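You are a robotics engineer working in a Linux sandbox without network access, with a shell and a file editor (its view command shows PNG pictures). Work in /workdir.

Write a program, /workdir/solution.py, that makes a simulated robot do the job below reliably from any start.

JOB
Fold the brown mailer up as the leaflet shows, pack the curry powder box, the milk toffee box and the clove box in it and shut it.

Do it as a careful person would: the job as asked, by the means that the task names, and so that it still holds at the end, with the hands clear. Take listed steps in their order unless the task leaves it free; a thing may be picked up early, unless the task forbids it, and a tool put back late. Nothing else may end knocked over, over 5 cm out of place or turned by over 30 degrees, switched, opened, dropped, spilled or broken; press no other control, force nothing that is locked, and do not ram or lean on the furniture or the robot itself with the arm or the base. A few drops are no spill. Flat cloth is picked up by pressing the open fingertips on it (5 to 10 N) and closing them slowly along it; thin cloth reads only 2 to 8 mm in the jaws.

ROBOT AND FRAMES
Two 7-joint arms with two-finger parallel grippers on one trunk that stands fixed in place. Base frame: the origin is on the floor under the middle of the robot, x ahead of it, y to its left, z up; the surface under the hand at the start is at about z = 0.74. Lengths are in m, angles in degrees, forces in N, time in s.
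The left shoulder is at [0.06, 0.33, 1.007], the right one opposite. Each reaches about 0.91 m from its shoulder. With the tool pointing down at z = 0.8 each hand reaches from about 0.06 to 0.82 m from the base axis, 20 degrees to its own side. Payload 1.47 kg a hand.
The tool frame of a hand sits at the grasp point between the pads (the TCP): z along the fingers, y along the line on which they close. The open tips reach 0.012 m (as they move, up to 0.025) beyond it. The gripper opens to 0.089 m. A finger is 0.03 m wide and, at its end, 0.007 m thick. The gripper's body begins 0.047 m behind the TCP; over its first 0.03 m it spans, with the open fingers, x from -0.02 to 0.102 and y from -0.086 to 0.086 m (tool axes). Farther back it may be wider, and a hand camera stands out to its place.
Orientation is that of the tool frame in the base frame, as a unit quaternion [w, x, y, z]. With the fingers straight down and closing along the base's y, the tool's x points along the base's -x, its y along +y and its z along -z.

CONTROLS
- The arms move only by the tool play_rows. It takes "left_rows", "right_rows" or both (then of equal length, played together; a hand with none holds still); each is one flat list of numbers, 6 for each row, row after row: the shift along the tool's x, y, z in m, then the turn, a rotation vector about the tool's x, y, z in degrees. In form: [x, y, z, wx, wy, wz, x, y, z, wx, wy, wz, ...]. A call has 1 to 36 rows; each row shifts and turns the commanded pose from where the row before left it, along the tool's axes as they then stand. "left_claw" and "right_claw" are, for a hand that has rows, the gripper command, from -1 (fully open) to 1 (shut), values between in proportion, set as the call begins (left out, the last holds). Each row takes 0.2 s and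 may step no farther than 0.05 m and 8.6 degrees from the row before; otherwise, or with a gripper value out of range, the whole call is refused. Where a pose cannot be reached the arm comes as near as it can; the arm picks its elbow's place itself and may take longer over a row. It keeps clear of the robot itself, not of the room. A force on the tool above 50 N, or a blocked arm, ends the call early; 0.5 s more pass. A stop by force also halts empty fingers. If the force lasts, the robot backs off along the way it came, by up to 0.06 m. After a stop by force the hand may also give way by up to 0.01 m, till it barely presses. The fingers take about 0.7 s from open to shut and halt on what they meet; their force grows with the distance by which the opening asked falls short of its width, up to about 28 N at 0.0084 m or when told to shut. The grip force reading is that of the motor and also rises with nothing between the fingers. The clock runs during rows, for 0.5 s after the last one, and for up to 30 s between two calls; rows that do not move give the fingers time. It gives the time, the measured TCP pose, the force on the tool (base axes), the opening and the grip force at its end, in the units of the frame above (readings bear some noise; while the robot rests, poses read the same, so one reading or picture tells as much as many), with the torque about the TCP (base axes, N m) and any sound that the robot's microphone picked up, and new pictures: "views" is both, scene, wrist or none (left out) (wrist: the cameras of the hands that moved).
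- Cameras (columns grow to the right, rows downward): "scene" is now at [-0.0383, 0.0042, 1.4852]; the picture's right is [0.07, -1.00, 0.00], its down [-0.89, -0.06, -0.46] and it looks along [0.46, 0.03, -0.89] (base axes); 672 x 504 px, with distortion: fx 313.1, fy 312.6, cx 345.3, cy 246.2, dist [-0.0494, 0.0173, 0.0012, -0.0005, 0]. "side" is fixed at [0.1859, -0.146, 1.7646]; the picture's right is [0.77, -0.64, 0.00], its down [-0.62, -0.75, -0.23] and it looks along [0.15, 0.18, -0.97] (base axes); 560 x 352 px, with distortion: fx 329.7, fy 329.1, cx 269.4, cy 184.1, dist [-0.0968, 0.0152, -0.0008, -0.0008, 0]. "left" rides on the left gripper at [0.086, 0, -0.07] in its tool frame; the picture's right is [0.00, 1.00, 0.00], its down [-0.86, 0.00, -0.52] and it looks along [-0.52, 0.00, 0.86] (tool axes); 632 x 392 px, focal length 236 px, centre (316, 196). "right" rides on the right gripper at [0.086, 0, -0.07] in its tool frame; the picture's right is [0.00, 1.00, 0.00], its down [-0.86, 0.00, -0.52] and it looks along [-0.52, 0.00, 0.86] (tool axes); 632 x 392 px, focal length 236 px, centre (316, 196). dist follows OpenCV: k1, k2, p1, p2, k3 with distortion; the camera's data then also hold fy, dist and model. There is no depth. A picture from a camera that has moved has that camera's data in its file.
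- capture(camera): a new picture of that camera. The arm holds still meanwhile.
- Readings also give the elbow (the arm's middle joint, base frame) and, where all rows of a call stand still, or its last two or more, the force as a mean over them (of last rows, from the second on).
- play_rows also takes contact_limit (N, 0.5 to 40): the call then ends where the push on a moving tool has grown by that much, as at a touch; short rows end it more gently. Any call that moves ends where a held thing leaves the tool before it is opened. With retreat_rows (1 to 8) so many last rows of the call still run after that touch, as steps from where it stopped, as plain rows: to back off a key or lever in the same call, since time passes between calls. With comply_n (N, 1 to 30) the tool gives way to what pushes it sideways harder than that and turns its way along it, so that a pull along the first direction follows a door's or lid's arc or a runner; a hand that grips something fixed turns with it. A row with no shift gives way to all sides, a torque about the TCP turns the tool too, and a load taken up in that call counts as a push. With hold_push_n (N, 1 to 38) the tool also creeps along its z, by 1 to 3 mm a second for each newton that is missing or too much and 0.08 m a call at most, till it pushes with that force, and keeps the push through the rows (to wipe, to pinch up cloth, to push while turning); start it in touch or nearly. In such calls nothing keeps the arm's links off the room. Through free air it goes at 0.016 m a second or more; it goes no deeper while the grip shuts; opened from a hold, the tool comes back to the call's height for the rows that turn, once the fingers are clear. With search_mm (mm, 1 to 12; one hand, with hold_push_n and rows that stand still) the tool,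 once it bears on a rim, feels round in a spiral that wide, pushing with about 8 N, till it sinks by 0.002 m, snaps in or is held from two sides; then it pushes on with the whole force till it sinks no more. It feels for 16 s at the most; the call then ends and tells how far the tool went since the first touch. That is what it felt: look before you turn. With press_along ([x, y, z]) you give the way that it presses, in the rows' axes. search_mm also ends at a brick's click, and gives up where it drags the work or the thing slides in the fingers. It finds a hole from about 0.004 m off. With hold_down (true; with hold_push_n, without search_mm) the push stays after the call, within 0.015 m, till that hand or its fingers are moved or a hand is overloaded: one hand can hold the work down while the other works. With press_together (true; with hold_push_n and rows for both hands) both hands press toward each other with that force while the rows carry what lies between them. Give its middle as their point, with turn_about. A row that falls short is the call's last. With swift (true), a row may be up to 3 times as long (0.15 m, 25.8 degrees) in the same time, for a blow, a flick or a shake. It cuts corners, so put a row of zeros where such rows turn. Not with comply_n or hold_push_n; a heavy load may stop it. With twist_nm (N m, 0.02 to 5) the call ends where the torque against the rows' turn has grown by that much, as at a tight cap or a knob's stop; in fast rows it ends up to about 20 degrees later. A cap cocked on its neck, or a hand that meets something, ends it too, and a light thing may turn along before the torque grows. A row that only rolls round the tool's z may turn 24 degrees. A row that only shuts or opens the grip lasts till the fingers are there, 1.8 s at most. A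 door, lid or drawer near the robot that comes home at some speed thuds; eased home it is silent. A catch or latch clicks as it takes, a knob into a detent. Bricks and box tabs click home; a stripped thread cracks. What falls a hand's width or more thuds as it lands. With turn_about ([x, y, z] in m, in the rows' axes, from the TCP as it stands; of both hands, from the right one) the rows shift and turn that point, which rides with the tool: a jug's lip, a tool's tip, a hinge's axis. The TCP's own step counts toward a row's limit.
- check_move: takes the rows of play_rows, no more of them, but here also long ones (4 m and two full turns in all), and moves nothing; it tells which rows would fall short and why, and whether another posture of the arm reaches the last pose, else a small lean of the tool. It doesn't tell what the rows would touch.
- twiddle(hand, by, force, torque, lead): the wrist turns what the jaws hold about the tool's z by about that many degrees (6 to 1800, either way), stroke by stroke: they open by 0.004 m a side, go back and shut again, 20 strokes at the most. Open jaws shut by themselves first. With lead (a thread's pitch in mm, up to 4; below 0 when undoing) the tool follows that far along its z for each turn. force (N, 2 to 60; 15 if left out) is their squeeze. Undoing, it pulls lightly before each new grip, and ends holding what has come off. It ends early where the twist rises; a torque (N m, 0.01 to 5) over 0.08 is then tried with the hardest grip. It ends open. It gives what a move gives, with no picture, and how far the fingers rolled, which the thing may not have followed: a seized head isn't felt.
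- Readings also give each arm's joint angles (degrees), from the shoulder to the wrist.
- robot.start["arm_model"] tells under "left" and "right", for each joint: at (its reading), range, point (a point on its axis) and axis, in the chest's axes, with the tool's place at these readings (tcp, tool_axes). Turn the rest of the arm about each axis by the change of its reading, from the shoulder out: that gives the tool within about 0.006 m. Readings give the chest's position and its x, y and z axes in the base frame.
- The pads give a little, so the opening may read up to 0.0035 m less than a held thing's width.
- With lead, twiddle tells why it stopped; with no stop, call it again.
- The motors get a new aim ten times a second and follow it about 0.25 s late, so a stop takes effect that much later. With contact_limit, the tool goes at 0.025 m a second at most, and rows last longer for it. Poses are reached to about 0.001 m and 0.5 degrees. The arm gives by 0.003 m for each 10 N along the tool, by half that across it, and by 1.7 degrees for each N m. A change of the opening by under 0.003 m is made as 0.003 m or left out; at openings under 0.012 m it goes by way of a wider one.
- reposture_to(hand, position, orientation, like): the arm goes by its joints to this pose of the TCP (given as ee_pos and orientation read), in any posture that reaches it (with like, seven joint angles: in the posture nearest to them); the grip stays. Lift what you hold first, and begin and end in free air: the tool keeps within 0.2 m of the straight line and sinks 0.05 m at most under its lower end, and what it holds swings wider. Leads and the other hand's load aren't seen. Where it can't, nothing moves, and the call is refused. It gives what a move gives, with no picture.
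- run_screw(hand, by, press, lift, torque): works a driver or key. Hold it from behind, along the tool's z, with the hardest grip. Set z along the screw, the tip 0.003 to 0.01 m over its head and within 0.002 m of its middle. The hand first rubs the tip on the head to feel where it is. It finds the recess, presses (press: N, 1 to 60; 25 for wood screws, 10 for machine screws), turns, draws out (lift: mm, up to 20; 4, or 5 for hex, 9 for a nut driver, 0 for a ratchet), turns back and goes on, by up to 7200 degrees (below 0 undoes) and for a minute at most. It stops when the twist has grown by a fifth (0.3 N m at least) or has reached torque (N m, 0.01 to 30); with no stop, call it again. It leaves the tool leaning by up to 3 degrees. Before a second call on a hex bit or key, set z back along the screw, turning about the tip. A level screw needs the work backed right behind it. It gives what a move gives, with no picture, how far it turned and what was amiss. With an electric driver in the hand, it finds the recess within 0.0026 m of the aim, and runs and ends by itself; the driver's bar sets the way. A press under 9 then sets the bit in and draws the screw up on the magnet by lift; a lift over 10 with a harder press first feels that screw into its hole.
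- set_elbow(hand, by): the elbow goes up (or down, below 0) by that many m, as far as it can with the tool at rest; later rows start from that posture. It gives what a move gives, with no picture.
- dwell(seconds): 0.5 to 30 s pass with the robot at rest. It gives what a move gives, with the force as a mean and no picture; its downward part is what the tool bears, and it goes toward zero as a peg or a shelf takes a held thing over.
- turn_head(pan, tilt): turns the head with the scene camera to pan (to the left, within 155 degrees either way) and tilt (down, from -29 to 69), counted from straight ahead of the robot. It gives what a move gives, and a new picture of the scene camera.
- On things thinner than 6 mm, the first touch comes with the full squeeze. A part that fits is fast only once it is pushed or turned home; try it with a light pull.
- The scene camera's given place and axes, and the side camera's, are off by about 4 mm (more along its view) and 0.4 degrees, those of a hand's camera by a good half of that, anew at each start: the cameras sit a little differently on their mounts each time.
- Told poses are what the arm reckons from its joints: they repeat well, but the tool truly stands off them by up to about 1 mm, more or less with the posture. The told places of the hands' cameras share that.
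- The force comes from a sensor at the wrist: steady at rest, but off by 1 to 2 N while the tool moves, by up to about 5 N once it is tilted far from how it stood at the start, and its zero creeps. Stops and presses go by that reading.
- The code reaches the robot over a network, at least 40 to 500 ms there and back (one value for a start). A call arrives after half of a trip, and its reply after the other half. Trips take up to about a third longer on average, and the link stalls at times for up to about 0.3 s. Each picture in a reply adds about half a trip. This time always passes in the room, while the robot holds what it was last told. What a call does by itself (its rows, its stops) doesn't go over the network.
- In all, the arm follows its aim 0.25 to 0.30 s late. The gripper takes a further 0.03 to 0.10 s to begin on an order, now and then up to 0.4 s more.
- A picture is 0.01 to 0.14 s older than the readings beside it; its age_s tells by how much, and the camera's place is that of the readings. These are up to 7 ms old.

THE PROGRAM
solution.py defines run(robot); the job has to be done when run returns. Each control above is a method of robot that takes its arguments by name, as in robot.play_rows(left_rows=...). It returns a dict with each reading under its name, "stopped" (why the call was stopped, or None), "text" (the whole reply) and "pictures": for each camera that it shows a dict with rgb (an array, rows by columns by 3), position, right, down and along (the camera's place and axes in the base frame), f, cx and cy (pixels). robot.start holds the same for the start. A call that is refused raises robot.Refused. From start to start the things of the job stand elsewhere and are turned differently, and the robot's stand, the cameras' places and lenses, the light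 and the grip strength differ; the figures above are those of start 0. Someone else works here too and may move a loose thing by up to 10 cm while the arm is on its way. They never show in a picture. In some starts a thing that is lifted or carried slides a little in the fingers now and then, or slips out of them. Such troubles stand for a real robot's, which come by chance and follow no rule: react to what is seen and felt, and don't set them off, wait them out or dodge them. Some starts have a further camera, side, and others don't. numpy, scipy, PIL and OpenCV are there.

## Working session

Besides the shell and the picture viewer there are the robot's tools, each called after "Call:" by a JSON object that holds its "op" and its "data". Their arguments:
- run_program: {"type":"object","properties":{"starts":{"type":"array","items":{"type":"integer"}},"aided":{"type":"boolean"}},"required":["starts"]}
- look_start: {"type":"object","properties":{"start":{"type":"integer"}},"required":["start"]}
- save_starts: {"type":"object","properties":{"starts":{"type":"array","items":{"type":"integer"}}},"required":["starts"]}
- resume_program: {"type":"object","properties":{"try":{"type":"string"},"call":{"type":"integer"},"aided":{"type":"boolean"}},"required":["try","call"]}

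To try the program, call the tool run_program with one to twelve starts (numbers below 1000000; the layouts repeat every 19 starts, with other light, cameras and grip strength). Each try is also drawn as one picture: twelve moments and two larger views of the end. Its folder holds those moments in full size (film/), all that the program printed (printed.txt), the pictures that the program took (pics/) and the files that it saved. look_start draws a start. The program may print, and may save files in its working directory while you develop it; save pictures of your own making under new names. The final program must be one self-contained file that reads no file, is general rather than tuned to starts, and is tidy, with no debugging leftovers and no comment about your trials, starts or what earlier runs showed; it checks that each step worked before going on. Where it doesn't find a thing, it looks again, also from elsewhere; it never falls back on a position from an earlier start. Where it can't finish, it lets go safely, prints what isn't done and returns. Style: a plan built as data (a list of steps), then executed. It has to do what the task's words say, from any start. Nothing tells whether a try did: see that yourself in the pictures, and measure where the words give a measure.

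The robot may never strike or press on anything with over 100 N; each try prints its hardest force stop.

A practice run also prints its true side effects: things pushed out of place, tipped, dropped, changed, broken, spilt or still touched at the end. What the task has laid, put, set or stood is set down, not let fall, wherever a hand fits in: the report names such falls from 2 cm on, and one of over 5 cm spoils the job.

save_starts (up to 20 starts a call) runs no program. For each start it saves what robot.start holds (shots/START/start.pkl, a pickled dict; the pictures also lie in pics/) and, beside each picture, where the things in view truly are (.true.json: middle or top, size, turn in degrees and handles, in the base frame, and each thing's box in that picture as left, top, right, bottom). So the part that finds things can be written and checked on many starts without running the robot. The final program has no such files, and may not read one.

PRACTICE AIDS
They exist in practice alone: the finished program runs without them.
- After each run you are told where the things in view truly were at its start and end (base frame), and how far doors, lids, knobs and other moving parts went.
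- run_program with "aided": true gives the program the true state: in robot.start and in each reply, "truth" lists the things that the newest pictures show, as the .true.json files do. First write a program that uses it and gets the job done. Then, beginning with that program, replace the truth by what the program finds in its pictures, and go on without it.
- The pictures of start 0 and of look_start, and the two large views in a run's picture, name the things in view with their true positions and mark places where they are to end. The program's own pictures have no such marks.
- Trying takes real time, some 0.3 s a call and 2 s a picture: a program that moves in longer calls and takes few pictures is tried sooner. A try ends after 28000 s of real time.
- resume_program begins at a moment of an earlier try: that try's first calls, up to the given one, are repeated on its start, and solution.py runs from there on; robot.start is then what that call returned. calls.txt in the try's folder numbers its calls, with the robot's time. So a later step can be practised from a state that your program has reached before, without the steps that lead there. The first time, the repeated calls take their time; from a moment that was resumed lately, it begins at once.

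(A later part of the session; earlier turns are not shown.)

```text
truly, at the end (base frame, m): brown mailer middle [0.378, 0.109, 0.741], turned -87.0 degrees; curry powder box middle [0.374, 0.167, 0.753], turned -177.0 degrees; brown mailer inside top [0.382, 0.109, 0.743], turned -87.0 degrees; milk toffee box middle [0.384, 0.049, 0.752], turned -175.0 degrees; clove box middle [0.378, 0.109, 0.752], turned -177.0 degrees; brown mailer right wall top middle [0.384, 0.016, 0.803], turned to 82.6 degrees (shut 90.0, open 0.0); brown mailer left wall top middle [0.373, 0.201, 0.803], turned to 84.2 degrees (shut 90.0, open 0.0); brown mailer right lid wing middle [0.384, 0.025, 0.778], turned to 90.4 degrees (shut 90.0, open 0.0); brown mailer left lid wing middle [0.374, 0.193, 0.778], turned to 89.0 degrees (shut 90.0, open 0.0); brown mailer right outer wall middle [0.384, 0.013, 0.772], turned to 89.6 degrees (shut 90.0, open 0.0); brown mailer right inner wall middle [0.384, 0.02, 0.773], turned to 96.6 degrees (shut 90.0, open 0.0); brown mailer left outer wall middle [0.373, 0.205, 0.772], turned to 89.6 degrees (shut 90.0, open 0.0); brown mailer left inner wall middle [0.373, 0.197, 0.773], turned to 95.1 degrees (shut 90.0, open 0.0); brown mailer right front ear middle [0.352, 0.014, 0.771], turned to 89.5 degrees (shut 90.0, open 0.0); brown mailer left front ear middle [0.341, 0.199, 0.771], turned to 89.5 degrees (shut 90.0, open 0.0); brown mailer right back ear middle [0.415, 0.018, 0.77], turned to 89.5 degrees (shut 90.0, open 0.0)
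truly, parts that move: brown mailer back wall turns from 90 (shut) to 0 (open) degrees: -0 at the start, -0 to 146.2 on the way, 91.2 at the end; brown mailer left back ear turns from 90 (shut) to 0 (open) degrees: 0 at the start, -22.4 to 131.5 on the way, 89.5 at the end; brown mailer left lid wing turns from 90 (shut) to 0 (open) degrees: 0 at the start, 0 to 151 on the way, 89 at the end; brown mailer lid turns from 90 (shut) to 0 (open) degrees: -0 at the start, -1.2 to 91.2 on the way, 91.2 at the end; brown mailer left outer wall turns from 90 (shut) to 0 (open) degrees: -0 at the start, -0 to 90.4 on the way, 89.6 at the end; brown mailer tuck flap turns from 90 (shut) to 0 (open) degrees: -0 at the start, -0.4 to 122.5 on the way, 88.4 at the end; brown mailer left wall top turns from 90 (shut) to 0 (open) degrees: 0 at the start, 0 to 99.1 on the way, 84.2 at the end; brown mailer right inner wall turns from 90 (shut) to 0 (open) degrees: 0 at the start, 0 to 109.3 on the way, 96.6 at the end

start 32: the program ran to its end; ended at 1502 s after 641 calls; force stops 0; side effects: none; picture: runs/063_start32/film.png
truly, at the start (base frame, m): brown mailer middle [0.424, 0.164, 0.741], turned -80.0 degrees; curry powder box middle [0.578, -0.007, 0.75], turned 5.0 degrees; brown mailer inside top [0.428, 0.165, 0.743], turned -80.0 degrees; milk toffee box middle [0.361, -0.134, 0.749], turned 53.0 degrees; clove box middle [0.615, -0.179, 0.749], turned 134.0 degrees; cup lid middle [0.617, -0.3, 0.746], turned 90.0 degrees; cup lid middle [0.535, -0.322, 0.746], turned 90.0 degrees; cup lid middle [0.531, -0.404, 0.746], turned 90.0 degrees; brown mailer back wall middle [0.51, 0.18, 0.741], turned to -0.0 degrees (shut 90.0, open 0.0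); brown mailer front wall middle [0.339, 0.148, 0.741], turned to 0.0 degrees (shut 90.0, open 0.0); box cover middle [0.7, -0.452, 0.767], turned 90.0 degrees; brown mailer left outer wall middle [0.402, 0.288, 0.741], turned to -0.0 degrees (shut 90.0, open 0.0); brown mailer left back ear middle [0.487, 0.295, 0.741], turned to 0.0 degrees (shut 90.0, open 0.0); brown mailer left front ear middle [0.319, 0.264, 0.741], turned to -0.0 degrees (shut 90.0, open 0.0); brown mailer left wall top middle [0.395, 0.322, 0.741], turned to 0.0 degrees (shut 90.0, open 0.0); brown mailer right outer wall middle [0.447, 0.04, 0.741], turned to -0.0 degrees (shut 90.0, open 0.0)
truly, at the end (base frame, m): brown mailer middle [0.406, 0.161, 0.741], turned -93.0 degrees; curry powder box middle [0.411, 0.223, 0.753], turned -5.0 degrees; brown mailer inside top [0.41, 0.161, 0.743], turned -93.0 degrees; milk toffee box middle [0.399, 0.096, 0.752], turned 177.0 degrees; clove box middle [0.401, 0.16, 0.752], turned 176.0 degrees; brown mailer right lid wing middle [0.399, 0.076, 0.822], turned to 89.5 degrees (shut 90.0, open 0.0); brown mailer left lid wing middle [0.409, 0.246, 0.822], turned to 89.0 degrees (shut 90.0, open 0.0); brown mailer tuck flap middle [0.353, 0.164, 0.865], turned to 61.2 degrees (shut 90.0, open 0.0); brown mailer right wall top middle [0.4, 0.068, 0.803], turned to 85.4 degrees (shut 90.0, open 0.0); brown mailer left wall top middle [0.411, 0.253, 0.803], turned to 85.9 degrees (shut 90.0, open 0.0); brown mailer lid middle [0.419, 0.16, 0.839], turned to 47.8 degrees (shut 90.0, open 0.0); brown mailer right outer wall middle [0.4, 0.065, 0.772], turned to 89.6 degrees (shut 90.0, open 0.0); brown mailer right inner wall middle [0.4, 0.072,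 0.773], turned to 93.9 degrees (shut 90.0, open 0.0); brown mailer left outer wall middle [0.411, 0.257, 0.772], turned to 89.6 degrees (shut 90.0, open 0.0); brown mailer right front ear middle [0.369, 0.07, 0.77], turned to 89.5 degrees (shut 90.0, open 0.0); brown mailer left inner wall middle [0.411, 0.25, 0.773], turned to 93.5 degrees (shut 90.0, open 0.0)
truly, parts that move: brown mailer back wall turns from 90 (shut) to 0 (open) degrees: -0 at the start, -0 to 146.6 on the way, 91.2 at the end; brown mailer front wall turns from 90 (shut) to 0 (open) degrees: 0 at the start, 0 to 142.9 on the way, 90.5 at the end; brown mailer left outer wall turns from 90 (shut) to 0 (open) degrees: -0 at the start, -0 to 90.4 on the way, 89.6 at the end; brown mailer left back ear turns from 90 (shut) to 0 (open) degrees: 0 at the start, -23.5 to 133.3 on the way, 89.5 at the end; brown mailer left front ear turns from 90 (shut) to 0 (open) degrees: -0 at the start, -17.9 to 140.3 on the way, 89.5 at the end; brown mailer left wall top turns from 90 (shut) to 0 (open) degrees: 0 at the start, 0 to 99.4 on the way, 85.9 at the end; brown mailer right outer wall turns from 90 (shut) to 0 (open) degrees: -0 at the start, -1.7 to 90.4 on the way, 89.6 at the end; brown mailer right inner wall turns from 90 (shut) to 0 (open) degrees: 0 at the start, 0 to 108.8 on the way, 93.9 at the end

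start 34: the program ran to its end; ended at 1205 s after 630 calls; force stops 0; side effects: none; picture: runs/063_start34/film.png
truly, at the start (base frame, m): brown mailer middle [0.377, 0.09, 0.741], turned -71.0 degrees; curry powder box middle [0.277, -0.199, 0.75], turned -104.0 degrees; brown mailer inside top [0.381, 0.092, 0.743], turned -71.0 degrees; milk toffee box middle [0.361, -0.233, 0.749], turned -93.0 degrees; clove box middle [0.497, -0.236, 0.749], turned 50.0 degrees; cup lid middle [0.485, -0.422, 0.746], turned 90.0 degrees; cup lid middle [0.567, -0.4, 0.746], turned 90.0 degrees; cup lid middle [0.481, -0.504, 0.746], turned 90.0 degrees; brown mailer back wall middle [0.459, 0.119, 0.741], turned to -0.0 degrees (shut 90.0, open 0.0); brown mailer lid middle [0.54, 0.148, 0.741], turned to -0.0 degrees (shut 90.0, open 0.0); brown mailer left back ear middle [0.419, 0.23, 0.741], turned to 0.0 degrees (shut 90.0, open 0.0); brown mailer right back ear middle [0.497, 0.008, 0.741], turned to 0.0 degrees (shut 90.0, open 0.0); box cover middle [0.65, -0.552, 0.767], turned 90.0 degrees; brown mailer left lid wing middle [0.505, 0.249, 0.741], turned to 0.0 degrees (shut 90.0, open 0.0); brown mailer left outer wall middle [0.335, 0.21, 0.741], turned to -0.0 degrees (shut 90.0, open 0.0); brown mailer right lid wing middle [0.576, 0.047, 0.741], turned to 0.0 degrees (shut 90.0, open 0.0)
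truly, at the end (base frame, m): brown mailer middle [0.391, 0.082, 0.741], turned -90.0 degrees; curry powder box middle [0.395, 0.136, 0.753], turned -1.0 degrees; brown mailer inside top [0.395, 0.082, 0.743], turned -90.0 degrees; milk toffee box middle [0.393, 0.023, 0.752], turned 4.0 degrees; clove box middle [0.391, 0.08, 0.752], turned -180.0 degrees; brown mailer tuck flap middle [0.448, 0.081, 0.939], turned to 0.3 degrees (shut 90.0, open 0.0); brown mailer left lid wing middle [0.449, 0.188, 0.858], turned to -0.0 degrees (shut 90.0, open 0.0); brown mailer right lid wing middle [0.448, -0.026, 0.858], turned to 0.0 degrees (shut 90.0, open 0.0); brown mailer left wall top middle [0.392, 0.174, 0.803], turned to 84.4 degrees (shut 90.0, open 0.0); brown mailer right wall top middle [0.391, -0.011, 0.803], turned to 82.2 degrees (shut 90.0, open 0.0); brown mailer lid middle [0.448, 0.081, 0.857], turned to -0.0 degrees (shut 90.0, open 0.0); brown mailer left outer wall middle [0.392, 0.178, 0.772], turned to 89.6 degrees (shut 90.0, open 0.0); brown mailer left inner wall middle [0.392, 0.171, 0.773], turned to 94.9 degrees (shut 90.0, open 0.0); brown mailer right outer wall middle [0.391, -0.014, 0.772], turned to 89.6 degrees (shut 90.0, open 0.0); brown mailer right inner wall middle [0.391, -0.007, 0.773], turned to 97.1 degrees (shut 90.0, open 0.0); brown mailer left front ear middle [0.36, 0.174, 0.771], turned to 89.5 degrees (shut 90.0, open 0.0)
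truly, parts that move: brown mailer back wall turns from 90 (shut) to 0 (open) degrees: -0 at the start, -0.1 to 146.2 on the way, 89.8 at the end; brown mailer lid turns from 90 (shut) to 0 (open) degrees: -0 at the start, -0.5 to 14.4 on the way, -0 at the end; brown mailer left back ear turns from 90 (shut) to 0 (open) degrees: 0 at the start, -22.3 to 135 on the way, 89.5 at the end; brown mailer right back ear turns from 90 (shut) to 0 (open) degrees: 0 at the start, -22.3 to 135.2 on the way, 89.5 at the end; brown mailer left lid wing turns from 90 (shut) to 0 (open) degrees: 0 at the start, -0.1 to 0.1 on the way, -0 at the end; brown mailer left outer wall turns from 90 (shut) to 0 (open) degrees: -0 at the start, -0 to 90.4 on the way, 89.6 at the end; brown mailer right lid wing turns from 90 (shut) to 0 (open) degrees: 0 at the start, 0 to 0 on the way, 0 at the end; brown mailer right inner wall turns from 90 (shut) to 0 (open) degrees: 0 at the start, 0 to 108.6 on the way, 97.1 at the end

start 36: the program ran to its end; ended at 1507 s after 643 calls; force stops 0; side effects: none; picture: runs/063_start36/film.png
truly, at the start (base frame, m): brown mailer middle [0.432, 0.142, 0.741], turned -71.0 degrees; curry powder box middle [0.397, -0.117, 0.75], turned -73.0 degrees; brown mailer inside top [0.436, 0.143, 0.743], turned -71.0 degrees; milk toffee box middle [0.516, -0.129, 0.749], turned -123.0 degrees; clove box middle [0.647, -0.103, 0.749], turned 175.0 degrees; brown mailer back wall middle [0.515, 0.17, 0.741], turned to -0.0 degrees (shut 90.0, open 0.0); brown mailer left outer wall middle [0.391, 0.261, 0.741], turned to -0.0 degrees (shut 90.0, open 0.0); brown mailer front wall middle [0.35, 0.113, 0.741], turned to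 0.0 degrees (shut 90.0, open 0.0); brown mailer left back ear middle [0.475, 0.281, 0.741], turned to 0.0 degrees (shut 90.0, open 0.0); brown mailer left front ear middle [0.313, 0.225, 0.741], turned to -0.0 degrees (shut 90.0, open 0.0); brown mailer left wall top middle [0.38, 0.293, 0.741], turned to 0.0 degrees (shut 90.0, open 0.0); brown mailer right outer wall middle [0.474, 0.022, 0.741], turned to -0.0 degrees (shut 90.0, open 0.0); brown mailer left inner wall middle [0.369, 0.325, 0.741], turned to 0.0 degrees (shut 90.0, open 0.0); brown mailer lid middle [0.595, 0.198, 0.741], turned to -0.0 degrees (shut 90.0, open 0.0); brown mailer right back ear middle [0.552, 0.059, 0.741], turned to 0.0 degrees (shut 90.0, open 0.0); brown mailer right front ear middle [0.39, 0.003, 0.741], turned to -0.0 degrees (shut 90.0, open 0.0)
truly, at the end (base frame, m): brown mailer middle [0.406, 0.165, 0.741], turned -91.0 degrees; curry powder box middle [0.408, 0.223, 0.753], turned -4.0 degrees; brown mailer inside top [0.41, 0.165, 0.743], turned -91.0 degrees; milk toffee box middle [0.405, 0.113, 0.752], turned 1.0 degrees; clove box middle [0.404, 0.166, 0.752], turned -180.0 degrees; brown mailer right wall top middle [0.406, 0.073, 0.803], turned to 84.2 degrees (shut 90.0, open 0.0); brown mailer left wall top middle [0.407, 0.258, 0.803], turned to 87.9 degrees (shut 90.0, open 0.0); brown mailer right lid wing middle [0.406, 0.08, 0.778], turned to 89.0 degrees (shut 90.0, open 0.0); brown mailer left lid wing middle [0.408, 0.25, 0.778], turned to 89.0 degrees (shut 90.0, open 0.0); brown mailer right outer wall middle [0.406, 0.069, 0.772], turned to 89.6 degrees (shut 90.0, open 0.0); brown mailer right inner wall middle [0.406, 0.076, 0.773], turned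 to 95.0 degrees (shut 90.0, open 0.0); brown mailer right front ear middle [0.374, 0.073, 0.771], turned to 89.5 degrees (shut 90.0, open 0.0); brown mailer left outer wall middle [0.407, 0.261, 0.772], turned to 89.5 degrees (shut 90.0, open 0.0); brown mailer left front ear middle [0.375, 0.258, 0.771], turned to 89.5 degrees (shut 90.0, open 0.0); brown mailer left inner wall middle [0.407, 0.254, 0.773], turned to 91.4 degrees (shut 90.0, open 0.0); brown mailer right back ear middle [0.437, 0.072, 0.77], turned to 89.5 degrees (shut 90.0, open 0.0)
truly, parts that move: brown mailer back wall turns from 90 (shut) to 0 (open) degrees: -0 at the start, -0.1 to 147.1 on the way, 91.2 at the end; brown mailer left outer wall turns from 90 (shut) to 0 (open) degrees: -0 at the start, -0 to 90.4 on the way, 89.5 at the end; brown mailer front wall turns from 90 (shut) to 0 (open) degrees: 0 at the start, 0 to 141.5 on the way, 89.2 at the end; brown mailer left back ear turns from 90 (shut) to 0 (open) degrees: 0 at the start, -24.6 to 133.8 on the way, 89.5 at the end; brown mailer left front ear turns from 90 (shut) to 0 (open) degrees: -0 at the start, -13.7 to 139.6 on the way, 89.5 at the end; brown mailer left wall top turns from 90 (shut) to 0 (open) degrees: 0 at the start, 0 to 99.2 on the way, 87.9 at the end; brown mailer right outer wall turns from 90 (shut) to 0 (open) degrees: -0 at the start, -1.6 to 90.4 on the way, 89.6 at the end; brown mailer left inner wall turns from 90 (shut) to 0 (open) degrees: 0 at the start, 0 to 109 on the way, 91.4 at the end

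start 38: the program ran to its end; ended at 1366 s after 683 calls; force stops 2, the hardest at 50 N; side effects: none; picture: runs/063_start38/film.png
truly, at the start (base frame, m): brown mailer middle [0.329, 0.158, 0.741], turned -57.0 degrees; curry powder box middle [0.385, -0.202, 0.75], turned 142.0 degrees; brown mailer inside top [0.332, 0.16, 0.743], turned -57.0 degrees; milk toffee box middle [0.482, -0.196, 0.749], turned 102.0 degrees; clove box middle [0.242, -0.149, 0.749], turned -91.0 degrees; cup lid middle [0.567, -0.35, 0.746], turned 90.0 degrees; cup lid middle [0.485, -0.372, 0.746], turned 90.0 degrees; cup lid middle [0.481, -0.454, 0.746], turned 90.0 degrees; box cover middle [0.65, -0.502, 0.767], turned 90.0 degrees; brown mailer right back ear middle [0.465, 0.106, 0.741], turned to 0.0 degrees (shut 90.0, open 0.0); brown mailer back wall middle [0.402, 0.205, 0.741], turned to -0.0 degrees (shut 90.0, open 0.0); brown mailer right outer wall middle [0.398, 0.052, 0.741], turned to -0.0 degrees (shut 90.0, open 0.0); brown mailer right lid wing middle [0.532, 0.162, 0.741], turned to 0.0 degrees (shut 90.0, open 0.0); cup lid middle [0.485, -0.535, 0.746], turned 90.0 degrees; brown mailer right wall top middle [0.416, 0.023, 0.741], turned to 0.0 degrees (shut 90.0, open 0.0); brown mailer lid middle [0.473, 0.252, 0.741], turned to -0.0 degrees (shut 90.0, open 0.0)
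truly, at the end (base frame, m): brown mailer middle [0.39, 0.117, 0.741], turned -77.0 degrees; curry powder box middle [0.378, 0.173, 0.753], turned -167.0 degrees; brown mailer inside top [0.394, 0.118, 0.743], turned -77.0 degrees; milk toffee box middle [0.4, 0.057, 0.752], turned -166.0 degrees; clove box middle [0.391, 0.116, 0.752], turned 13.0 degrees; brown mailer left wall top middle [0.369, 0.207, 0.803], turned to 86.2 degrees (shut 90.0, open 0.0); brown mailer right wall top middle [0.411, 0.027, 0.803], turned to 83.6 degrees (shut 90.0, open 0.0); brown mailer left lid wing middle [0.372, 0.199, 0.778], turned to 90.8 degrees (shut 90.0, open 0.0); brown mailer right lid wing middle [0.41, 0.034, 0.778], turned to 89.0 degrees (shut 90.0, open 0.0); brown mailer left outer wall middle [0.369, 0.21, 0.772], turned to 89.6 degrees (shut 90.0, open 0.0); brown mailer left inner wall middle [0.37, 0.204, 0.773], turned to 93.1 degrees (shut 90.0, open 0.0); brown mailer left front ear middle [0.338, 0.2, 0.771], turned to 89.5 degrees (shut 90.0, open 0.0); brown mailer right outer wall middle [0.412, 0.023, 0.772], turned to 89.6 degrees (shut 90.0, open 0.0); brown mailer right inner wall middle [0.41, 0.03, 0.773], turned to 95.7 degrees (shut 90.0, open 0.0); brown mailer right front ear middle [0.38, 0.019, 0.771], turned to 89.5 degrees (shut 90.0, open 0.0); brown mailer left back ear middle [0.4, 0.214, 0.77], turned to 89.5 degrees (shut 90.0, open 0.0)
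truly, parts that move: brown mailer right back ear turns from 90 (shut) to 0 (open) degrees: 0 at the start, -22.8 to 132.6 on the way, 89.5 at the end; brown mailer back wall turns from 90 (shut) to 0 (open) degrees: -0 at the start, -0 to 146.3 on the way, 91.2 at the end; brown mailer right outer wall turns from 90 (shut) to 0 (open) degrees: -0 at the start, -2 to 90.4 on the way, 89.6 at the end; brown mailer right lid wing turns from 90 (shut) to 0 (open) degrees: 0 at the start, 0 to 151 on the way, 89 at the end; brown mailer right wall top turns from 90 (shut) to 0 (open) degrees: 0 at the start, -1 to 98.8 on the way, 83.6 at the end; brown mailer lid turns from 90 (shut) to 0 (open) degrees: -0 at the start, -0.6 to 91.2 on the way, 91.2 at the end; brown mailer left back ear turns from 90 (shut) to 0 (open) degrees: 0 at the start, -22.8 to 133.2 on the way, 89.5 at the end; brown mailer left lid wing turns from 90 (shut) to 0 (open) degrees: 0 at the start, 0 to 155.1 on the way, 90.8 at the end

start 39: the program ran to its end; ended at 1201 s after 597 calls; force stops 0; side effects: none; picture: runs/063_start39/film.png
truly, at the start (base frame, m): brown mailer middle [0.395, 0.163, 0.741], turned -125.0 degrees; curry powder box middle [0.577, -0.196, 0.75], turned -175.0 degrees; brown mailer inside top [0.398, 0.161, 0.743], turned -125.0 degrees; milk toffee box middle [0.464, -0.135, 0.749], turned 69.0 degrees; clove box middle [0.366, -0.2, 0.749], turned 35.0 degrees; brown mailer back wall middle [0.467, 0.113, 0.741], turned to -0.0 degrees (shut 90.0, open 0.0); brown mailer left back ear middle [0.532, 0.211, 0.741], turned to 0.0 degrees (shut 90.0, open 0.0); brown mailer left outer wall middle [0.467, 0.267, 0.741], turned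 to -0.0 degrees (shut 90.0, open 0.0); brown mailer left lid wing middle [0.598, 0.153, 0.741], turned to 0.0 degrees (shut 90.0, open 0.0); brown mailer lid middle [0.537, 0.065, 0.741], turned to -0.0 degrees (shut 90.0, open 0.0); brown mailer left wall top middle [0.486, 0.295, 0.741], turned to 0.0 degrees (shut 90.0, open 0.0); brown mailer left inner wall middle [0.505, 0.322, 0.741], turned to 0.0 degrees (shut 90.0, open 0.0); brown mailer front wall middle [0.324, 0.212, 0.741], turned to 0.0 degrees (shut 90.0, open 0.0); brown mailer left front ear middle [0.391, 0.308, 0.741], turned to -0.0 degrees (shut 90.0, open 0.0); brown mailer right back ear middle [0.399, 0.018, 0.741], turned to 0.0 degrees (shut 90.0, open 0.0); brown mailer tuck flap middle [0.604, 0.019, 0.741], turned to -0.0 degrees (shut 90.0, open 0.0)
truly, at the end (base frame, m): brown mailer middle [0.397, 0.116, 0.741], turned -81.0 degrees; brown mailer inside top [0.401, 0.117, 0.743], turned -81.0 degrees; milk toffee box middle [0.409, 0.057, 0.752], turned -169.0 degrees; clove box middle [0.398, 0.115, 0.752], turned -171.0 degrees; brown mailer left wall top middle [0.383, 0.208, 0.803], turned to 83.8 degrees (shut 90.0, open 0.0); brown mailer right wall top middle [0.411, 0.024, 0.803], turned to 83.5 degrees (shut 90.0, open 0.0); brown mailer left lid wing middle [0.385, 0.199, 0.778], turned to 90.8 degrees (shut 90.0, open 0.0); brown mailer right lid wing middle [0.41, 0.032, 0.778], turned to 89.0 degrees (shut 90.0, open 0.0); brown mailer left outer wall middle [0.383, 0.211, 0.772], turned to 89.6 degrees (shut 90.0, open 0.0); brown mailer right outer wall middle [0.411, 0.021, 0.772], turned to 89.6 degrees (shut 90.0, open 0.0); brown mailer left inner wall middle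 [0.384, 0.204, 0.773], turned to 95.5 degrees (shut 90.0, open 0.0); brown mailer right inner wall middle [0.41, 0.028, 0.773], turned to 95.8 degrees (shut 90.0, open 0.0); brown mailer left front ear middle [0.351, 0.203, 0.771], turned to 89.5 degrees (shut 90.0, open 0.0); brown mailer right front ear middle [0.379, 0.02, 0.771], turned to 89.5 degrees (shut 90.0, open 0.0); brown mailer left back ear middle [0.414, 0.212, 0.77], turned to 89.5 degrees (shut 90.0, open 0.0); brown mailer right back ear middle [0.441, 0.029, 0.77], turned to 89.5 degrees (shut 90.0, open 0.0)
truly, parts that move: brown mailer back wall turns from 90 (shut) to 0 (open) degrees: -0 at the start, -0.1 to 146.3 on the way, 91.2 at the end; brown mailer left back ear turns from 90 (shut) to 0 (open) degrees: 0 at the start, -22.4 to 134.4 on the way, 89.5 at the end; brown mailer left outer wall turns from 90 (shut) to 0 (open) degrees: -0 at the start, -0 to 90.4 on the way, 89.6 at the end; brown mailer left lid wing turns from 90 (shut) to 0 (open) degrees: 0 at the start, 0 to 155.2 on the way, 90.8 at the end; brown mailer lid turns from 90 (shut) to 0 (open) degrees: -0 at the start, -1 to 91.2 on the way, 91.2 at the end; brown mailer left wall top turns from 90 (shut) to 0 (open) degrees: 0 at the start, 0 to 99.2 on the way, 83.8 at the end; brown mailer left inner wall turns from 90 (shut) to 0 (open) degrees: 0 at the start, 0 to 110.8 on the way, 95.5 at the end; brown mailer front wall turns from 90 (shut) to 0 (open) degrees: 0 at the start, 0 to 143.4 on the way, 89.2 at the end

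start 40: the program ran to its end; ended at 1328 s after 631 calls; force stops 0; side effects: none; picture: runs/063_start40/film.png
truly, at the start (base frame, m): brown mailer middle [0.31, 0.188, 0.741], turned -72.0 degrees; curry powder box middle [0.281, -0.125, 0.75], turned -23.0 degrees; brown mailer inside top [0.314, 0.189, 0.743], turned -72.0 degrees; milk toffee box middle [0.381, -0.119, 0.749], turned -111.0 degrees; clove box middle [0.472, -0.105, 0.749], turned 95.0 degrees; cup lid middle [0.567, -0.3, 0.746], turned 90.0 degrees; cup lid middle [0.485, -0.322, 0.746], turned 90.0 degrees; cup lid middle [0.481, -0.404, 0.746], turned 90.0 degrees; box cover middle [0.65, -0.452, 0.767], turned 90.0 degrees; cup lid middle [0.485, -0.485, 0.746], turned 90.0 degrees; brown mailer back wall middle [0.392, 0.216, 0.741], turned to -0.0 degrees (shut 90.0, open 0.0); brown mailer lid middle [0.473, 0.243, 0.741], turned to -0.0 degrees (shut 90.0, open 0.0); brown mailer right back ear middle [0.428, 0.104, 0.741], turned to 0.0 degrees (shut 90.0, open 0.0); brown mailer right lid wing middle [0.508, 0.141, 0.741], turned to 0.0 degrees (shut 90.0, open 0.0); brown mailer right outer wall middle [0.35, 0.068, 0.741], turned to -0.0 degrees (shut 90.0, open 0.0); brown mailer tuck flap middle [0.551, 0.268, 0.741], turned to -0.0 degrees (shut 90.0, open 0.0)
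truly, at the end (base frame, m): brown mailer middle [0.408, 0.152, 0.741], turned -78.0 degrees; curry powder box middle [0.399, 0.208, 0.753], turned 12.0 degrees; brown mailer inside top [0.412, 0.153, 0.743], turned -78.0 degrees; milk toffee box middle [0.426, 0.096, 0.752], turned 17.0 degrees; clove box middle [0.408, 0.151, 0.752], turned -168.0 degrees; brown mailer left wall top middle [0.389, 0.243, 0.803], turned to 84.6 degrees (shut 90.0, open 0.0); brown mailer right wall top middle [0.427, 0.061, 0.803], turned to 83.5 degrees (shut 90.0, open 0.0); brown mailer left lid wing middle [0.391, 0.235, 0.778], turned to 89.1 degrees (shut 90.0, open 0.0); brown mailer right lid wing middle [0.426, 0.069, 0.778], turned to 89.0 degrees (shut 90.0, open 0.0); brown mailer left outer wall middle [0.389, 0.246, 0.772], turned to 89.6 degrees (shut 90.0, open 0.0); brown mailer left inner wall middle [0.39, 0.239, 0.773], turned to 94.7 degrees (shut 90.0, open 0.0); brown mailer left front ear middle [0.358, 0.236, 0.771], turned to 89.5 degrees (shut 90.0, open 0.0); brown mailer right outer wall middle [0.427, 0.058, 0.772], turned to 89.6 degrees (shut 90.0, open 0.0); brown mailer right inner wall middle [0.426, 0.065, 0.773], turned to 95.8 degrees (shut 90.0, open 0.0); brown mailer right front ear middle [0.395, 0.055, 0.771], turned to 89.5 degrees (shut 90.0, open 0.0); brown mailer left back ear middle [0.419, 0.249, 0.77], turned to 89.5 degrees (shut 90.0, open 0.0)
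truly, parts that move: brown mailer back wall turns from 90 (shut) to 0 (open) degrees: -0 at the start, -0.1 to 146.7 on the way, 91.2 at the end; brown mailer lid turns from 90 (shut) to 0 (open) degrees: -0 at the start, -0.9 to 91.2 on the way, 91.2 at the end; brown mailer right back ear turns from 90 (shut) to 0 (open) degrees: 0 at the start, -23.3 to 133.2 on the way, 89.5 at the end; brown mailer right lid wing turns from 90 (shut) to 0 (open) degrees: 0 at the start, 0 to 156.3 on the way, 89 at the end; brown mailer right outer wall turns from 90 (shut) to 0 (open) degrees: -0 at the start, -2.1 to 90.4 on the way, 89.6 at the end; brown mailer tuck flap turns from 90 (shut) to 0 (open) degrees: -0 at the start, -0.1 to 115.9 on the way, 88.4 at the end; brown mailer left inner wall turns from 90 (shut) to 0 (open) degrees: 0 at the start, 0 to 110.4 on the way, 94.7 at the end; brown mailer right inner wall turns from 90 (shut) to 0 (open) degrees: 0 at the start, 0 to 108.9 on the way, 95.8 at the end
```

```bash
cd /workdir; for s in 26 29 23 27 28 31 32 34 36 38 39 40; do echo "--- $s"; grep -h "^== [A-Z]\|^!!" runs/063_start$s/log.txt | sed 's/the force on the tool changed by as much as was asked.*@/TOUCH @/' | cut -c1-150; done
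```

```text
--- 26
== GAVE UP lI=95 lW=88 lO=90 lTop=84 Lid=54 rFE=90 rI=96 rW=90 rO=90 rTop=83 T=61
--- 29
!! shut the lid: the right hand did not get where it was sent @ 583 shut_lid:1506 go:459 play:600
== GAVE UP lFE=90 lI=95 lW=90 lO=90 lTop=84 Lid=48 rI=95 rW=88 rO=90 rTop=84 T=63
--- 23
== END lBE=90 lFE=90 lI=94 lW=90 lO=90 lTop=85 rFE=90 rI=97 rW=89 rO=90 rTop=83
--- 27
!! pack the milk toffee box: the milk toffee box does not stay in sight @ 420 pack:1358 pick_up:1346
!! pack the milk toffee box: the milk toffee box does not stay in sight @ 457 pack:1358 pick_up:1346
== END lFE=90 lI=95 lW=90 lO=90 lTop=84 rBE=90 rFE=90 rI=94 rW=89 rO=90 rTop=85
--- 28
== END lFE=90 lI=93 lW=91 lO=90 lTop=87 rBE=90 rFE=90 rI=98 rW=89 rO=90 rTop=82
--- 31
== END lFE=90 lI=95 lW=89 lO=90 lTop=84 rBE=90 rFE=90 rI=97 rW=90 rO=90 rTop=83
--- 32
!! shut the lid: the right hand did not get where it was sent @ 560 shut_lid:1506 go:459 play:600
== GAVE UP lI=94 lW=89 lO=90 lTop=86 Lid=48 rFE=90 rI=94 rW=90 rO=90 rTop=85 T=61
--- 34
!! pack the milk toffee box: stopped in row 1 (right hand): the held thing left the tool; the commanded pose is now the measured one @ 436 pack:1375 g
!! pack the clove box: stopped in row 23 (right hand): the held thing left the tool; the commanded pose is now the measured one @ 496 pack:1375 go:459
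!! fold the left wing in: stopped in row 6 (left hand): the arm was blocked (forearm on something outside); the commanded pose is now the measured one
!! fold the left wing in: stopped in row 6 (left hand): the arm was blocked (forearm on something outside); the commanded pose is now the measured one
!! fold the left wing in: stopped in row 6 (left hand): the arm was blocked (forearm on something outside); the commanded pose is now the measured one
== GAVE UP lFE=90 lI=95 lO=90 lTop=84 rI=97 rO=90 rTop=82
--- 36
!! pack the milk toffee box: stopped in row 13 (right hand): the held thing left the tool; the commanded pose is now the measured one @ 412 pack:1375 
!! pack the clove box: stopped in row 10 (right hand): the held thing left the tool; the commanded pose is now the measured one @ 472 pack:1375 go:459
== END lFE=90 lI=91 lW=89 lO=90 lTop=88 rBE=90 rFE=90 rI=95 rW=89 rO=90 rTop=84
--- 38
!! raise the front wall: stopped in row 4 (left hand): the force on the tool passed its limit at 50 N (the readings are from after the stop); the comm
!! raise the front wall: stopped in row 4 (left hand): the force on the tool passed its limit at 50 N (the readings are from after the stop); the comm
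== END lBE=90 lFE=90 lI=93 lW=91 lO=90 lTop=86 rFE=90 rI=96 rW=89 rO=90 rTop=84
--- 39
== END lBE=90 lFE=90 lI=96 lW=91 lO=90 lTop=84 rFE=90 rI=96 rW=89 rO=90 rTop=84
--- 40
!! pack the clove box: stopped in row 4 (right hand): the held thing left the tool; the commanded pose is now the measured one @ 448 pack:1378 go:459 
== END lBE=90 lFE=90 lI=95 lW=89 lO=90 lTop=85 rFE=90 rI=96 rW=89 rO=90 rTop=84
```

```bash
cd /workdir && for s in 26 29 32 27 31; do echo "--- $s"; sed -n '/^== 13/,$p' runs/063_start$s/log.txt | grep -v "perch\|stand_aside" | sed 's/ shut_lid//' | cut -c1-110 | head -26; done
```

```text
--- 26
== 13 shut the lid n 546 t 1270
   >> 550 r [373.9  95.8   3.8] err [ 0.5 -0.6 -0.1] sup 0.94 [0.2 0.3 0.2] B=89 F=90 lW=88 rBE=90 rFE=90 rI=9
551 r[52.8 -25.1 246.9] F[0.3 -0.5 -0.4] g44.1  
552 r[57.7 -24.4 196.9] F[0.4 -0.5 -0.3]  
553 r[43.8 -24.2 170.5] F[-0.1 -1.3 3. ]  
554 r[20.9 -24.4 162.8] F[0.4 -0.5 2.8] g32.8  
555 r[5.4 -24.4 152.5] F[0.5 -0.9 4. ] g33.1  
556 r[-6.8 -24.5 140.1] F[0. -1. 4.4] g38.2  
557 r[-17.2 -24.2 125. ] F[-0.5 -0.5 4.7] g43.7  
558 r[-21.1 -24.8 106. ] F[-0.5 0.1 3.2] g51.1  
559 r[-18.8 -25.1 105. ] F[0.3 -0. 2.4] g48.4  
560 r[-18.2 -24.4 103.9] F[0.1 0. 2.1] g44.5  
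561 r[-16.1 -24.1 103.7] F[-0.7 0.1 1.7] g35.5 HELD 
562 r[-16.9 -24.7 103.8] F[-0.8 0.6 1.8] g35.5  
563 r[-25.9 -25.2 78.2] F[-0.4 0.1 0.8] g35.1  
564 r[-30.8 -25. 78.5] F[0.2 -0.3 1.6] g46.4  
565 r[-32.7 -24.6 71.5] F[1.1 -1.6 5.7]  
566 r[-33.5 -24.2 57.2] F[2.6 -0.9 7.8]  
567 r[-33.6 -24.2 57.2] F[1.3 -0.9 9. ]  
568 r[-35.3 -24.8 60.9] F[-0.2 -1. 2.3] HELD 
569 r[-33.7 -24.2 71.5] F[-0.5 -0.3 1.8]  
570 r[-34.1 -24.3 190.5] F[0.8 -0.4 -0.2]  
   GAUGE {'lid': 54, 'flap': 62, 'left wing': 90, 'right wing': 90} B=91 F=91 lW=88 Lid=54 rBE=90 rFE=90 rI=97
   >> 579 l [379.9  96.3   1.8] err [-2.4 -0.7 -0.2] sup 0.94 [0.7 0.4 0.3] lFE=90 lI=95 lW=88 lO=90 lTop=84 L
   >> 580 r [382.3  96.    2. ] err [-0. -1. -0.] sup 0.97 [0.7 0.4 0.3] lFE=90 lI=95 lW=88 lO=90 lTop=84 Lid=
   GAUGE {'lid': 57, 'flap': 50, 'left wing': 90, 'right wing': 90} lFE=90 lI=95 lW=88 lO=90 lTop=84 Lid=54 rI
--- 29
== 13 shut the lid n 564 t 1176
   >> 568 r [375.3 115.9   0.9] err [-0.3 -0.1 -0. ] sup 0.96 [0.2 0.3 0.2] B=89 F=90 lW=91 rBE=90 rFE=90 rI=9
569 r[53.5 -24.9 246.2] F[0.2 0.2 0.6] g43.7  
570 r[58.4 -25. 197.3] F[0.1 0.6 1. ]  
571 r[43.9 -25. 170.2] F[-0.4 -0.1 3.4]  
572 r[20.7 -25.1 163.1] F[0. 0.3 4.3] g32.5  
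573 r[5.1 -25. 153.2] F[0.2 0.3 5.4] g32.8  
574 r[-7.5 -25.2 139.2] F[0.1 0.6 3.5] g37.2  
575 r[-16.6 -25.1 125.6] F[-1.3 -0.2 5.8] g43.2  
576 r[-22.4 -24.5 108.1] F[-2.2 0.4 6.3] g52.5  
577 r[-20.8 -25.3 106. ] F[-1. 0.7 3.3] g46.8 HELD 
578 r[-21. -25. 105.5] F[-2.1 -0.2 4.4] g47.3  
579 r[-18.5 -24.3 104.2] F[-1.1 0.6 3. ] g42.9 HELD 
580 r[-18.8 -24.3 104.7] F[-1.1 -0. 2.6] g42.9  
581 r[-16.8 -25.3 104.6] F[-0.6 0.4 2.9] g36.9 HELD 
582 r[-16.6 -24.9 104.9] F[-1.5 -0.1 3.5] g37.2  
583 r[-23. -23.3 91.1] F[0.2 -5.9 26.2] g45.2 ERR[3 2 13 0 0 0] J[11 19 56 127 -64 47 21]  
!! shut the lid: the right hand did not get where it was sent @ 583:1506 go:459 play:600
588 let_go r[-23.3 -23. 92.5] F[1.7 -1.7 16.2]  
589 let_go r[-24.8 -23.1 97. ] F[-0.6 0.1 1.9] g60.3  
590 let_go r[-61. -25. 148.8] F[-0.1 0.2 1. ] ERR[-1 -2 -9 1 1 0] J[5 4 64 130 -44 46 9]  
591 let_go r[-61.4 -24.7 270.6] F[-0.2 0.1 0.7]  
   GAUGE {'lid': 42, 'flap': 50, 'left wing': 90, 'right wing': 90} lFE=90 lI=95 lW=91 lO=90 lTop=84 Lid=35 rI
   >> 597 l [368.9 116.1  -2.1] err [0.9 0.5 0.1] sup 0.95 [0.3 0.4 0.2] lFE=90 lI=95 lW=91 lO=90 lTop=84 Lid=
   >> 598 l [368.8 116.2  -2. ] err [0.8 0.5 0.2] sup 0.96 [0.3 0.4 0.2] lFE=90 lI=95 lW=91 lO=90 lTop=84 Lid=
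   >> 600 r [367.7 115.5  -2.2] err [-0.3 -0.2 -0. ] sup 0.98 [0.5 0.4 0.3] lFE=90 lI=95 lW=91 lO=90 lTop=84 L
--- 32
== 13 shut the lid n 542 t 1293
   >> 546 r [394.5 164.6   0.1] err [ 0.1 -0.1 -0.1] sup 0.98 [0.2 0.3 0.2] B=89 F=90 lW=89 rBE=90 rFE=90 rI=9
547 r[53.2 -25. 247.1] F[-0.2 1.2 -0.7] g43.9  
548 r[58.4 -25.1 197.3] F[-0.3 0.8 -0.6]  
549 r[43.4 -25.4 170.9] F[-0.8 0.2 2.2]  
550 r[20.7 -25. 164. ] F[-0.2 1. 2.9] g32.9  
551 r[4.1 -25. 152.4] F[-0.1 1. 3.6] g33.1  
552 r[-8.7 -24.9 139.1] F[-0.9 0.3 4.5] g38.4  
553 r[-18.2 -24.9 123.6] F[-2.2 -0.3 4.8] g43.2  
554 r[-23.2 -24.6 106.7] F[-2.2 0. 4.8] g52.4  
555 r[-21.2 -25.3 104.2] F[-1.3 1.4 2. ] g46.7 HELD 
556 r[-20.8 -25.2 105.5] F[-1.7 0.2 1.6] g46.7  
557 r[-19. -24.7 104.7] F[-1. 0.9 1.4] g42.3 HELD 
558 r[-18.6 -24.3 105.3] F[-1.3 0.9 1.9] g42.3  
559 r[-16.6 -25. 104.6] F[-1. 1.5 1.4] g38.0  
560 r[-21.7 -23.9 91.7] F[1.1 -6.9 23.3] g43.9 ERR[4 1 14 0 -1 0] J[20 28 50 115 -66 54 20]  
!! shut the lid: the right hand did not get where it was sent @ 560:1506 go:459 play:600
563 let_go r[-22.6 -23.7 93.1] F[1.5 -1.4 15.2]  
564 let_go r[-24.4 -23.9 97.2] F[-1.2 0.2 0.8] g59.6  
565 let_go r[-61.3 -25.5 147.7] F[-0.6 0. -1. ] ERR[-2 -2 -10 1 1 0] J[17 19 57 117 -55 56 15]  
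566 let_go r[-61.3 -25. 270.5] F[-0.1 0.3 -0.7]  
   GAUGE {'lid': 39, 'flap': 62, 'left wing': 90, 'right wing': 90} lFE=90 lI=94 lW=89 lO=90 lTop=86 Lid=35 rI
   >> 572 l [391.6 163.7  -3.2] err [ 0.3  0.7 -0.1] sup 0.94 [0.3 0.4 0.2] lFE=90 lI=94 lW=89 lO=90 lTop=86 L
   >> 573 l [391.6 163.8  -3.2] err [ 0.3  0.8 -0.1] sup 0.95 [0.3 0.4 0.2] lFE=90 lI=94 lW=89 lO=90 lTop=86 L
   >> 575 r [391.6 162.7  -3.5] err [ 0.3 -0.3 -0.4] sup 0.97 [0.3 0.4 0.2] lI=94 lW=89 lO=90 lTop=86 Lid=35 r
   GAUGE {'lid': 39, 'flap': 62, 'left wing': 90, 'right wing': 90} lI=94 lW=89 lO=90 lTop=86 Lid=35 rFE=90 rI
--- 27
== 13 shut the lid n 638 t 1367
   >> 642 r [403.4 192.6   8.3] err [ 0.4 -1.1  0.1] sup 0.93 [0.2 0.3 0.2] B=89 F=90 lW=90 rBE=90 rFE=90 rI=9
643 r[53.1 -24.2 245.4] F[0.1 -0.6 -1.4] g43.6  
644 r[58.1 -23.9 196. ] F[-0.1 -0.2 -1.2]  
645 r[43.4 -23.8 170.2] F[-0.5 -0.7 1.6]  
646 r[20.3 -24. 162.4] F[0.2 0.3 1.1] g32.0  
647 r[5.2 -23.8 151.7] F[0.1 -0.3 1.4] g35.3  
648 r[-7.2 -23.9 139.4] F[-0.3 -0.5 3.1] g35.6  
649 r[-18.6 -24.2 122.8] F[-1. 0.6 2.9] g43.6  
650 r[-23. -24.8 106.7] F[-1.6 -0.6 3.7] g52.5  
651 r[-21.7 -25. 103.5] F[-1.2 0.9 1.7] g47.2  
652 r[-18. -25.2 104.1] F[-1.2 0.4 1.1] g41.9  
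653 r[-15.5 -25.1 103.7] F[-1.2 -0.1 1.2] g36.3  
654 r[-24.5 -25.5 77.4] F[-1.3 -0.3 1.2] g36.3  
655 r[-29.2 -25.3 78.7] F[0.5 -0.2 1.4] g46.5  
656 r[-33.2 -24.8 69.1] F[-0.2 -0.5 1.5]  
657 r[-32.8 -23.9 53.4] F[1.5 -1. 7.6]  
658 r[-33. -23.9 52.7] F[0.3 -0.1 5.7]  
659 r[-33.7 -25.8 55.8] F[-1.2 0.1 0.7] HELD 
660 r[-33. -23.9 66.9] F[0.2 -0.2 -1.2]  
661 r[-32.7 -24.4 187.2] F[-0.1 -0.4 -1.3]  
   GAUGE {'lid': 90, 'flap': 90, 'left wing': 90, 'right wing': 90} B=91 F=89 Lid=91 rBE=90 rFE=90 rI=94 rW=89
   >> 668 l [409.7 192.7   8.3] err [ 0.7 -0.3  0.4] sup 0.99 [0.3 0.4 0.2] lFE=90 lI=95 lW=90 lO=90 lTop=84 r
   >> 669 r [409.7 191.2   8. ] err [ 0.7 -1.8  0.1] sup 0.98 [0.3 0.4 0.2] lFE=90 lI=95 lW=90 lO=90 lTop=84 r
   GAUGE {'lid': 90, 'flap': 90, 'left wing': 90, 'right wing': 90} lFE=90 lI=95 lW=90 lO=90 lTop=84 rBE=90 rF
== END lFE=90 lI=95 lW=90 lO=90 lTop=84 rBE=90 rFE=90 rI=94 rW=89 rO=90 rTop=85
--- 31
== 13 shut the lid n 531 t 1097
   >> 535 r [377.3 109.9   3.8] err [ 1.7  0.8 -0.1] sup 0.97 [0.2 0.3 0.2] B=89 F=90 lW=88 rBE=90 rFE=90 rI=9
536 r[53.1 -25.2 246.3] F[0.1 1.7 -0.6] g43.7  
537 r[58.6 -24.9 196.6] F[0.4 1.5 -0.2]  
538 r[44.3 -24.5 170.5] F[-0. 1. 2.6]  
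539 r[20.9 -24.8 162.6] F[0.3 1.9 2.6] g32.0  
540 r[5.6 -25. 152.1] F[0.5 1.9 2.5] g35.1  
541 r[-6.8 -24.9 139.2] F[-0.3 1.3 3.2] g37.4  
542 r[-16.4 -24.6 124.7] F[-0.7 2. 4.2] g43.7  
543 r[-21. -24.2 108.1] F[-1.4 1.7 4.8] g52.6  
544 r[-19.9 -24.6 105.2] F[-0.8 2.4 2.4] g47.6  
545 r[-18.3 -24.1 103.8] F[-1.1 2.3 2.2] g42.5  
546 r[-15.4 -24.2 103.3] F[-1.1 2.3 1.9] g36.3  
547 r[-24.1 -24.8 77.6] F[-0.4 1.2 1.9] g36.3  
548 r[-28.6 -24.9 78.4] F[0.7 1.2 2.5] g46.4  
549 r[-35. -24.8 69.2] F[-0. 0.9 2.3]  
550 r[-32.3 -23.1 58.6] F[2.9 0.4 8.5]  
551 r[-32.4 -23. 58.6] F[3.1 0.4 11.3]  
552 r[-36.1 -23.9 61. ] F[-0.5 1.4 1.5] HELD 
553 r[-32.2 -22.8 71.9] F[0.2 1.5 -0.8]  
554 r[-32.8 -22.9 192.1] F[0. 1.7 -0.7]  
   GAUGE {'lid': 90, 'flap': 90, 'left wing': 90, 'right wing': 90} B=91 F=89 Lid=91 rBE=90 rFE=90 rI=97 rW=90
   >> 563 l [378.6 109.6   3.6] err [0.3 0.9 0.4] sup 0.95 [0.3 1.1 0.2] lFE=90 lI=95 lW=89 lO=90 lTop=84 rBE=
   >> 564 r [379.6 108.7   3.2] err [1.3 0.1 0.1] sup 0.99 [0.3 0.4 0.2] lFE=90 lI=95 lW=89 lO=90 lTop=84 rBE=
   GAUGE {'lid': 90, 'flap': 90, 'left wing': 90, 'right wing': 90} lFE=90 lI=95 lW=89 lO=90 lTop=84 rBE=90 rF
== END lFE=90 lI=95 lW=89 lO=90 lTop=84 rBE=90 rFE=90 rI=97 rW=90 rO=90 rTop=83
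```

```bash
cd /workdir && ls runs/063_start29/film runs/063_start34/film; ls runs/063_start29/pics | tail -22 | tr '\n' ' '; sed -n '/^== 10/,/^!!/p' runs/063_start34/log.txt | cut -c1-170; grep -B8 -A3 "^!! raise the front" runs/063_start38/log.txt | cut -c1-170 | head -40
```

```text
runs/063_start29/film:
00_0s.png
01_51s.png
02_86s.png
03_149s.png
04_210s.png
05_338s.png
06_472s.png
07_686s.png
08_800s.png
09_986s.png
10_1158s.png
11_1355s.png

runs/063_start34/film:
00_0s.png
01_35s.png
02_78s.png
03_134s.png
04_197s.png
05_284s.png
06_407s.png
07_566s.png
08_738s.png
09_913s.png
10_1067s.png
11_1205s.png
656_left.json 656_left.png 657_left.json 657_left.png 659_right.json 659_right.png 663_right.json 663_right.png 687_right.json 687_right.png 690_left.json 690_left.png 691_right.json 691_right.png 695_right.json 695_right.png 720_right.json 720_right.png 724_left.json 724_left.png 725_right.json 725_right.png == 10 fold the left wing in n 538 t 1050
   >> 539 r [399.8 146.1  -0.4] err [ 2.5 -1.6 -0.3] sup 0.96 [0.2 0.4 0.2] lFE=90 lI=95 lO=90 lTop=84 rI=97 rO=90 rTop=82
   PLACE [399.8 146.1  -0.4] -> [391.8  82.1   0. ] crowding [0.] [1.] depth [194.6]
540 stand_aside r[2. -332.8 320.2] F[0.3 0.2 0. ]  
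   >> 541 l [398.1 147.   -0.1] err [ 0.7 -0.7  0.2] sup 0.96 [0.2 0.3 0.2] F=89 lBE=90 lFE=90 lI=95 lO=90 lTop=84
542 grip_side_wall l[-10.7 92.6 79.7] F[-0.3 -0.2 -0.2] g30.0  
543 grip_side_wall l[-10.2 92.1 30.1] F[0. -0.3 0. ]  
544 grasp l[-10.2 92.1 29.7] F[0.1 -0.5 0.1] g9.7  
545 make_room l[-16.8 26.6 29.7] F[-0.2 -0.2 0.3]  
546 make_room l[-10.4 92.1 29.8] F[-0. -0.3 -0.2] g31.6  
547 make_room l[-10.8 91.9 140.2] F[0.2 -0.4 -0.2]  
548 perch l[-19.9 149.6 200.2] F[-0.3 -0.5 -0.3] g0.0  
   >> 549 l [392.1  80.6  -0.1] err [ 1.3 -0.5 -0. ] sup 0.97 [0.2 0.4 0.2] B=89 F=89 lBE=90 lFE=90 lI=95 lO=90 lTop=84
550 perch r[-20.2 -150.2 320.5] F[0.4 0.3 0. ] g0.0  
551 perch r[-20.5 -149.7 200.4] F[0.3 0.6 -0.2]  
   >> 552 r [393.2  79.7  -0.3] err [ 2.2 -1.3 -0.3] sup 0.96 [0.2 0.4 0.2] lI=95 lO=90 lTop=84 rFE=90 rI=97 rO=90 rTop=82
553 fold_wing r[13.5 -91.5 265. ] F[0.3 0.1 -0.2] g64.4  
554 fold_wing r[47.2 -34.3 265.9] F[0.2 0.3 0.2] g64.4  
555 fold_wing r[47.4 -33.9 199.1] F[0.3 0.1 0.1]  
556 grasp r[55.5 -34.5 194.9] F[0.5 -0. 0.1] g2.8  
557 fold_wing r[56.5 -34.9 194.7] F[0.1 -1.2 4.4]  
   >> 558 l [391.9  80.6   0. ] err [ 1.1 -0.5  0.1] sup 0.95 [0.2 0.3 0.2] B=89 lI=95 lO=90 lTop=84 rBE=90 rI=97 rTop=82
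559 fold_wing l[85.7 180.2 160.2] F[-1.2 0.4 -1.7]  
560 fold_wing l[91.6 152.6 152.3] F[1. 4.8 0.2] (6) STOP stopped in row 6 (left hand): the arm was blocked (forearm on something outside); the comm 
!! fold the left wing in: stopped in row 6 (left hand): the arm was blocked (forearm on something outside); the commanded pose is now the measured one @ 560 fold_wing:142
   >> 38 r [329.4 156.   33.3] err [-0.4 -1.4  0.4] sup 0.81 [0.3 0.3 0.1] 
39 raise_front_wall (25) r[-141.1 -41.2 60. ] F[0.7 0. 0.1] g40.0  
40 pry (25) r[-141.7 -41. 32. ] F[0.2 0.1 -0.2] g40.0  
41 pry (25) r[-141.5 -41.2 6.6] F[0.5 0. 0.1]  
42 pry (25) r[-141.7 -40.5 0.3] F[0.9 -0.1 0.2] TOUCH 
43 pry (25) r[-141.3 -40.8 0.4] F[0.5 0. -0.4]  
44 pry (25) r[-132.5 -41.2 0.4] F[-0. 0.1 -0.2] TOUCH 
45 pry (25) r[-130.8 -41.6 0.2] F[-3.6 -0.3 1.8] STOP stopped in row 4 (left hand): the force on the tool passed its limit at 50 N (the readings 
!! raise the front wall: stopped in row 4 (left hand): the force on the tool passed its limit at 50 N (the readings are from after the stop); the commanded pose is now th
46 let_go r[-131.2 -41.5 0.2] F[0.3 0.1 -0.1] g40.0  
47 let_go r[-131.1 -41.8 70.1] F[0.4 0. -0.5]  
48 let_go r[-130.2 -41.8 270.2] F[0.5 0.2 -0.4]  
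--
   >> 83 r [332.9 156.1  33.5] err [-0.5 -1.7  0.4] sup 0.81 [0.3 0.4 0.1] 
84 raise_front_wall (26) r[-139.4 -43.9 60.3] F[0.1 -0.3 -0.4] g40.0  
85 pry (28) r[-141.9 -40.2 31.6] F[0.4 0.3 -0.4] g40.0  
86 pry (24) r[-142. -41.1 5.9] F[0.1 -0.4 0. ]  
87 pry (27) r[-141.4 -40.5 0.3] F[0.3 -0.3 0.7] TOUCH 
88 pry (24) r[-140.8 -41.1 0.1] F[0.1 -0.6 -0.4]  
89 pry (28) r[-132.6 -40.8 0.7] F[0.2 -0.6 -0.2] TOUCH 
90 pry (27) r[-131.3 -40.9 0.7] F[-2.9 -0.6 1.4] STOP stopped in row 4 (left hand): the force on the tool passed its limit at 50 N (the readings 
!! raise the front wall: stopped in row 4 (left hand): the force on the tool passed its limit at 50 N (the readings are from after the stop); the commanded pose is now th
91 let_go r[-131.9 -41. 0.5] F[0.1 -0.4 -0.1] g40.0  
92 let_go r[-130.9 -41.2 70.6] F[0.2 0.1 -0.5]  
93 let_go r[-131. -41.2 269.2] F[0.1 -0.2 0. ]  
```

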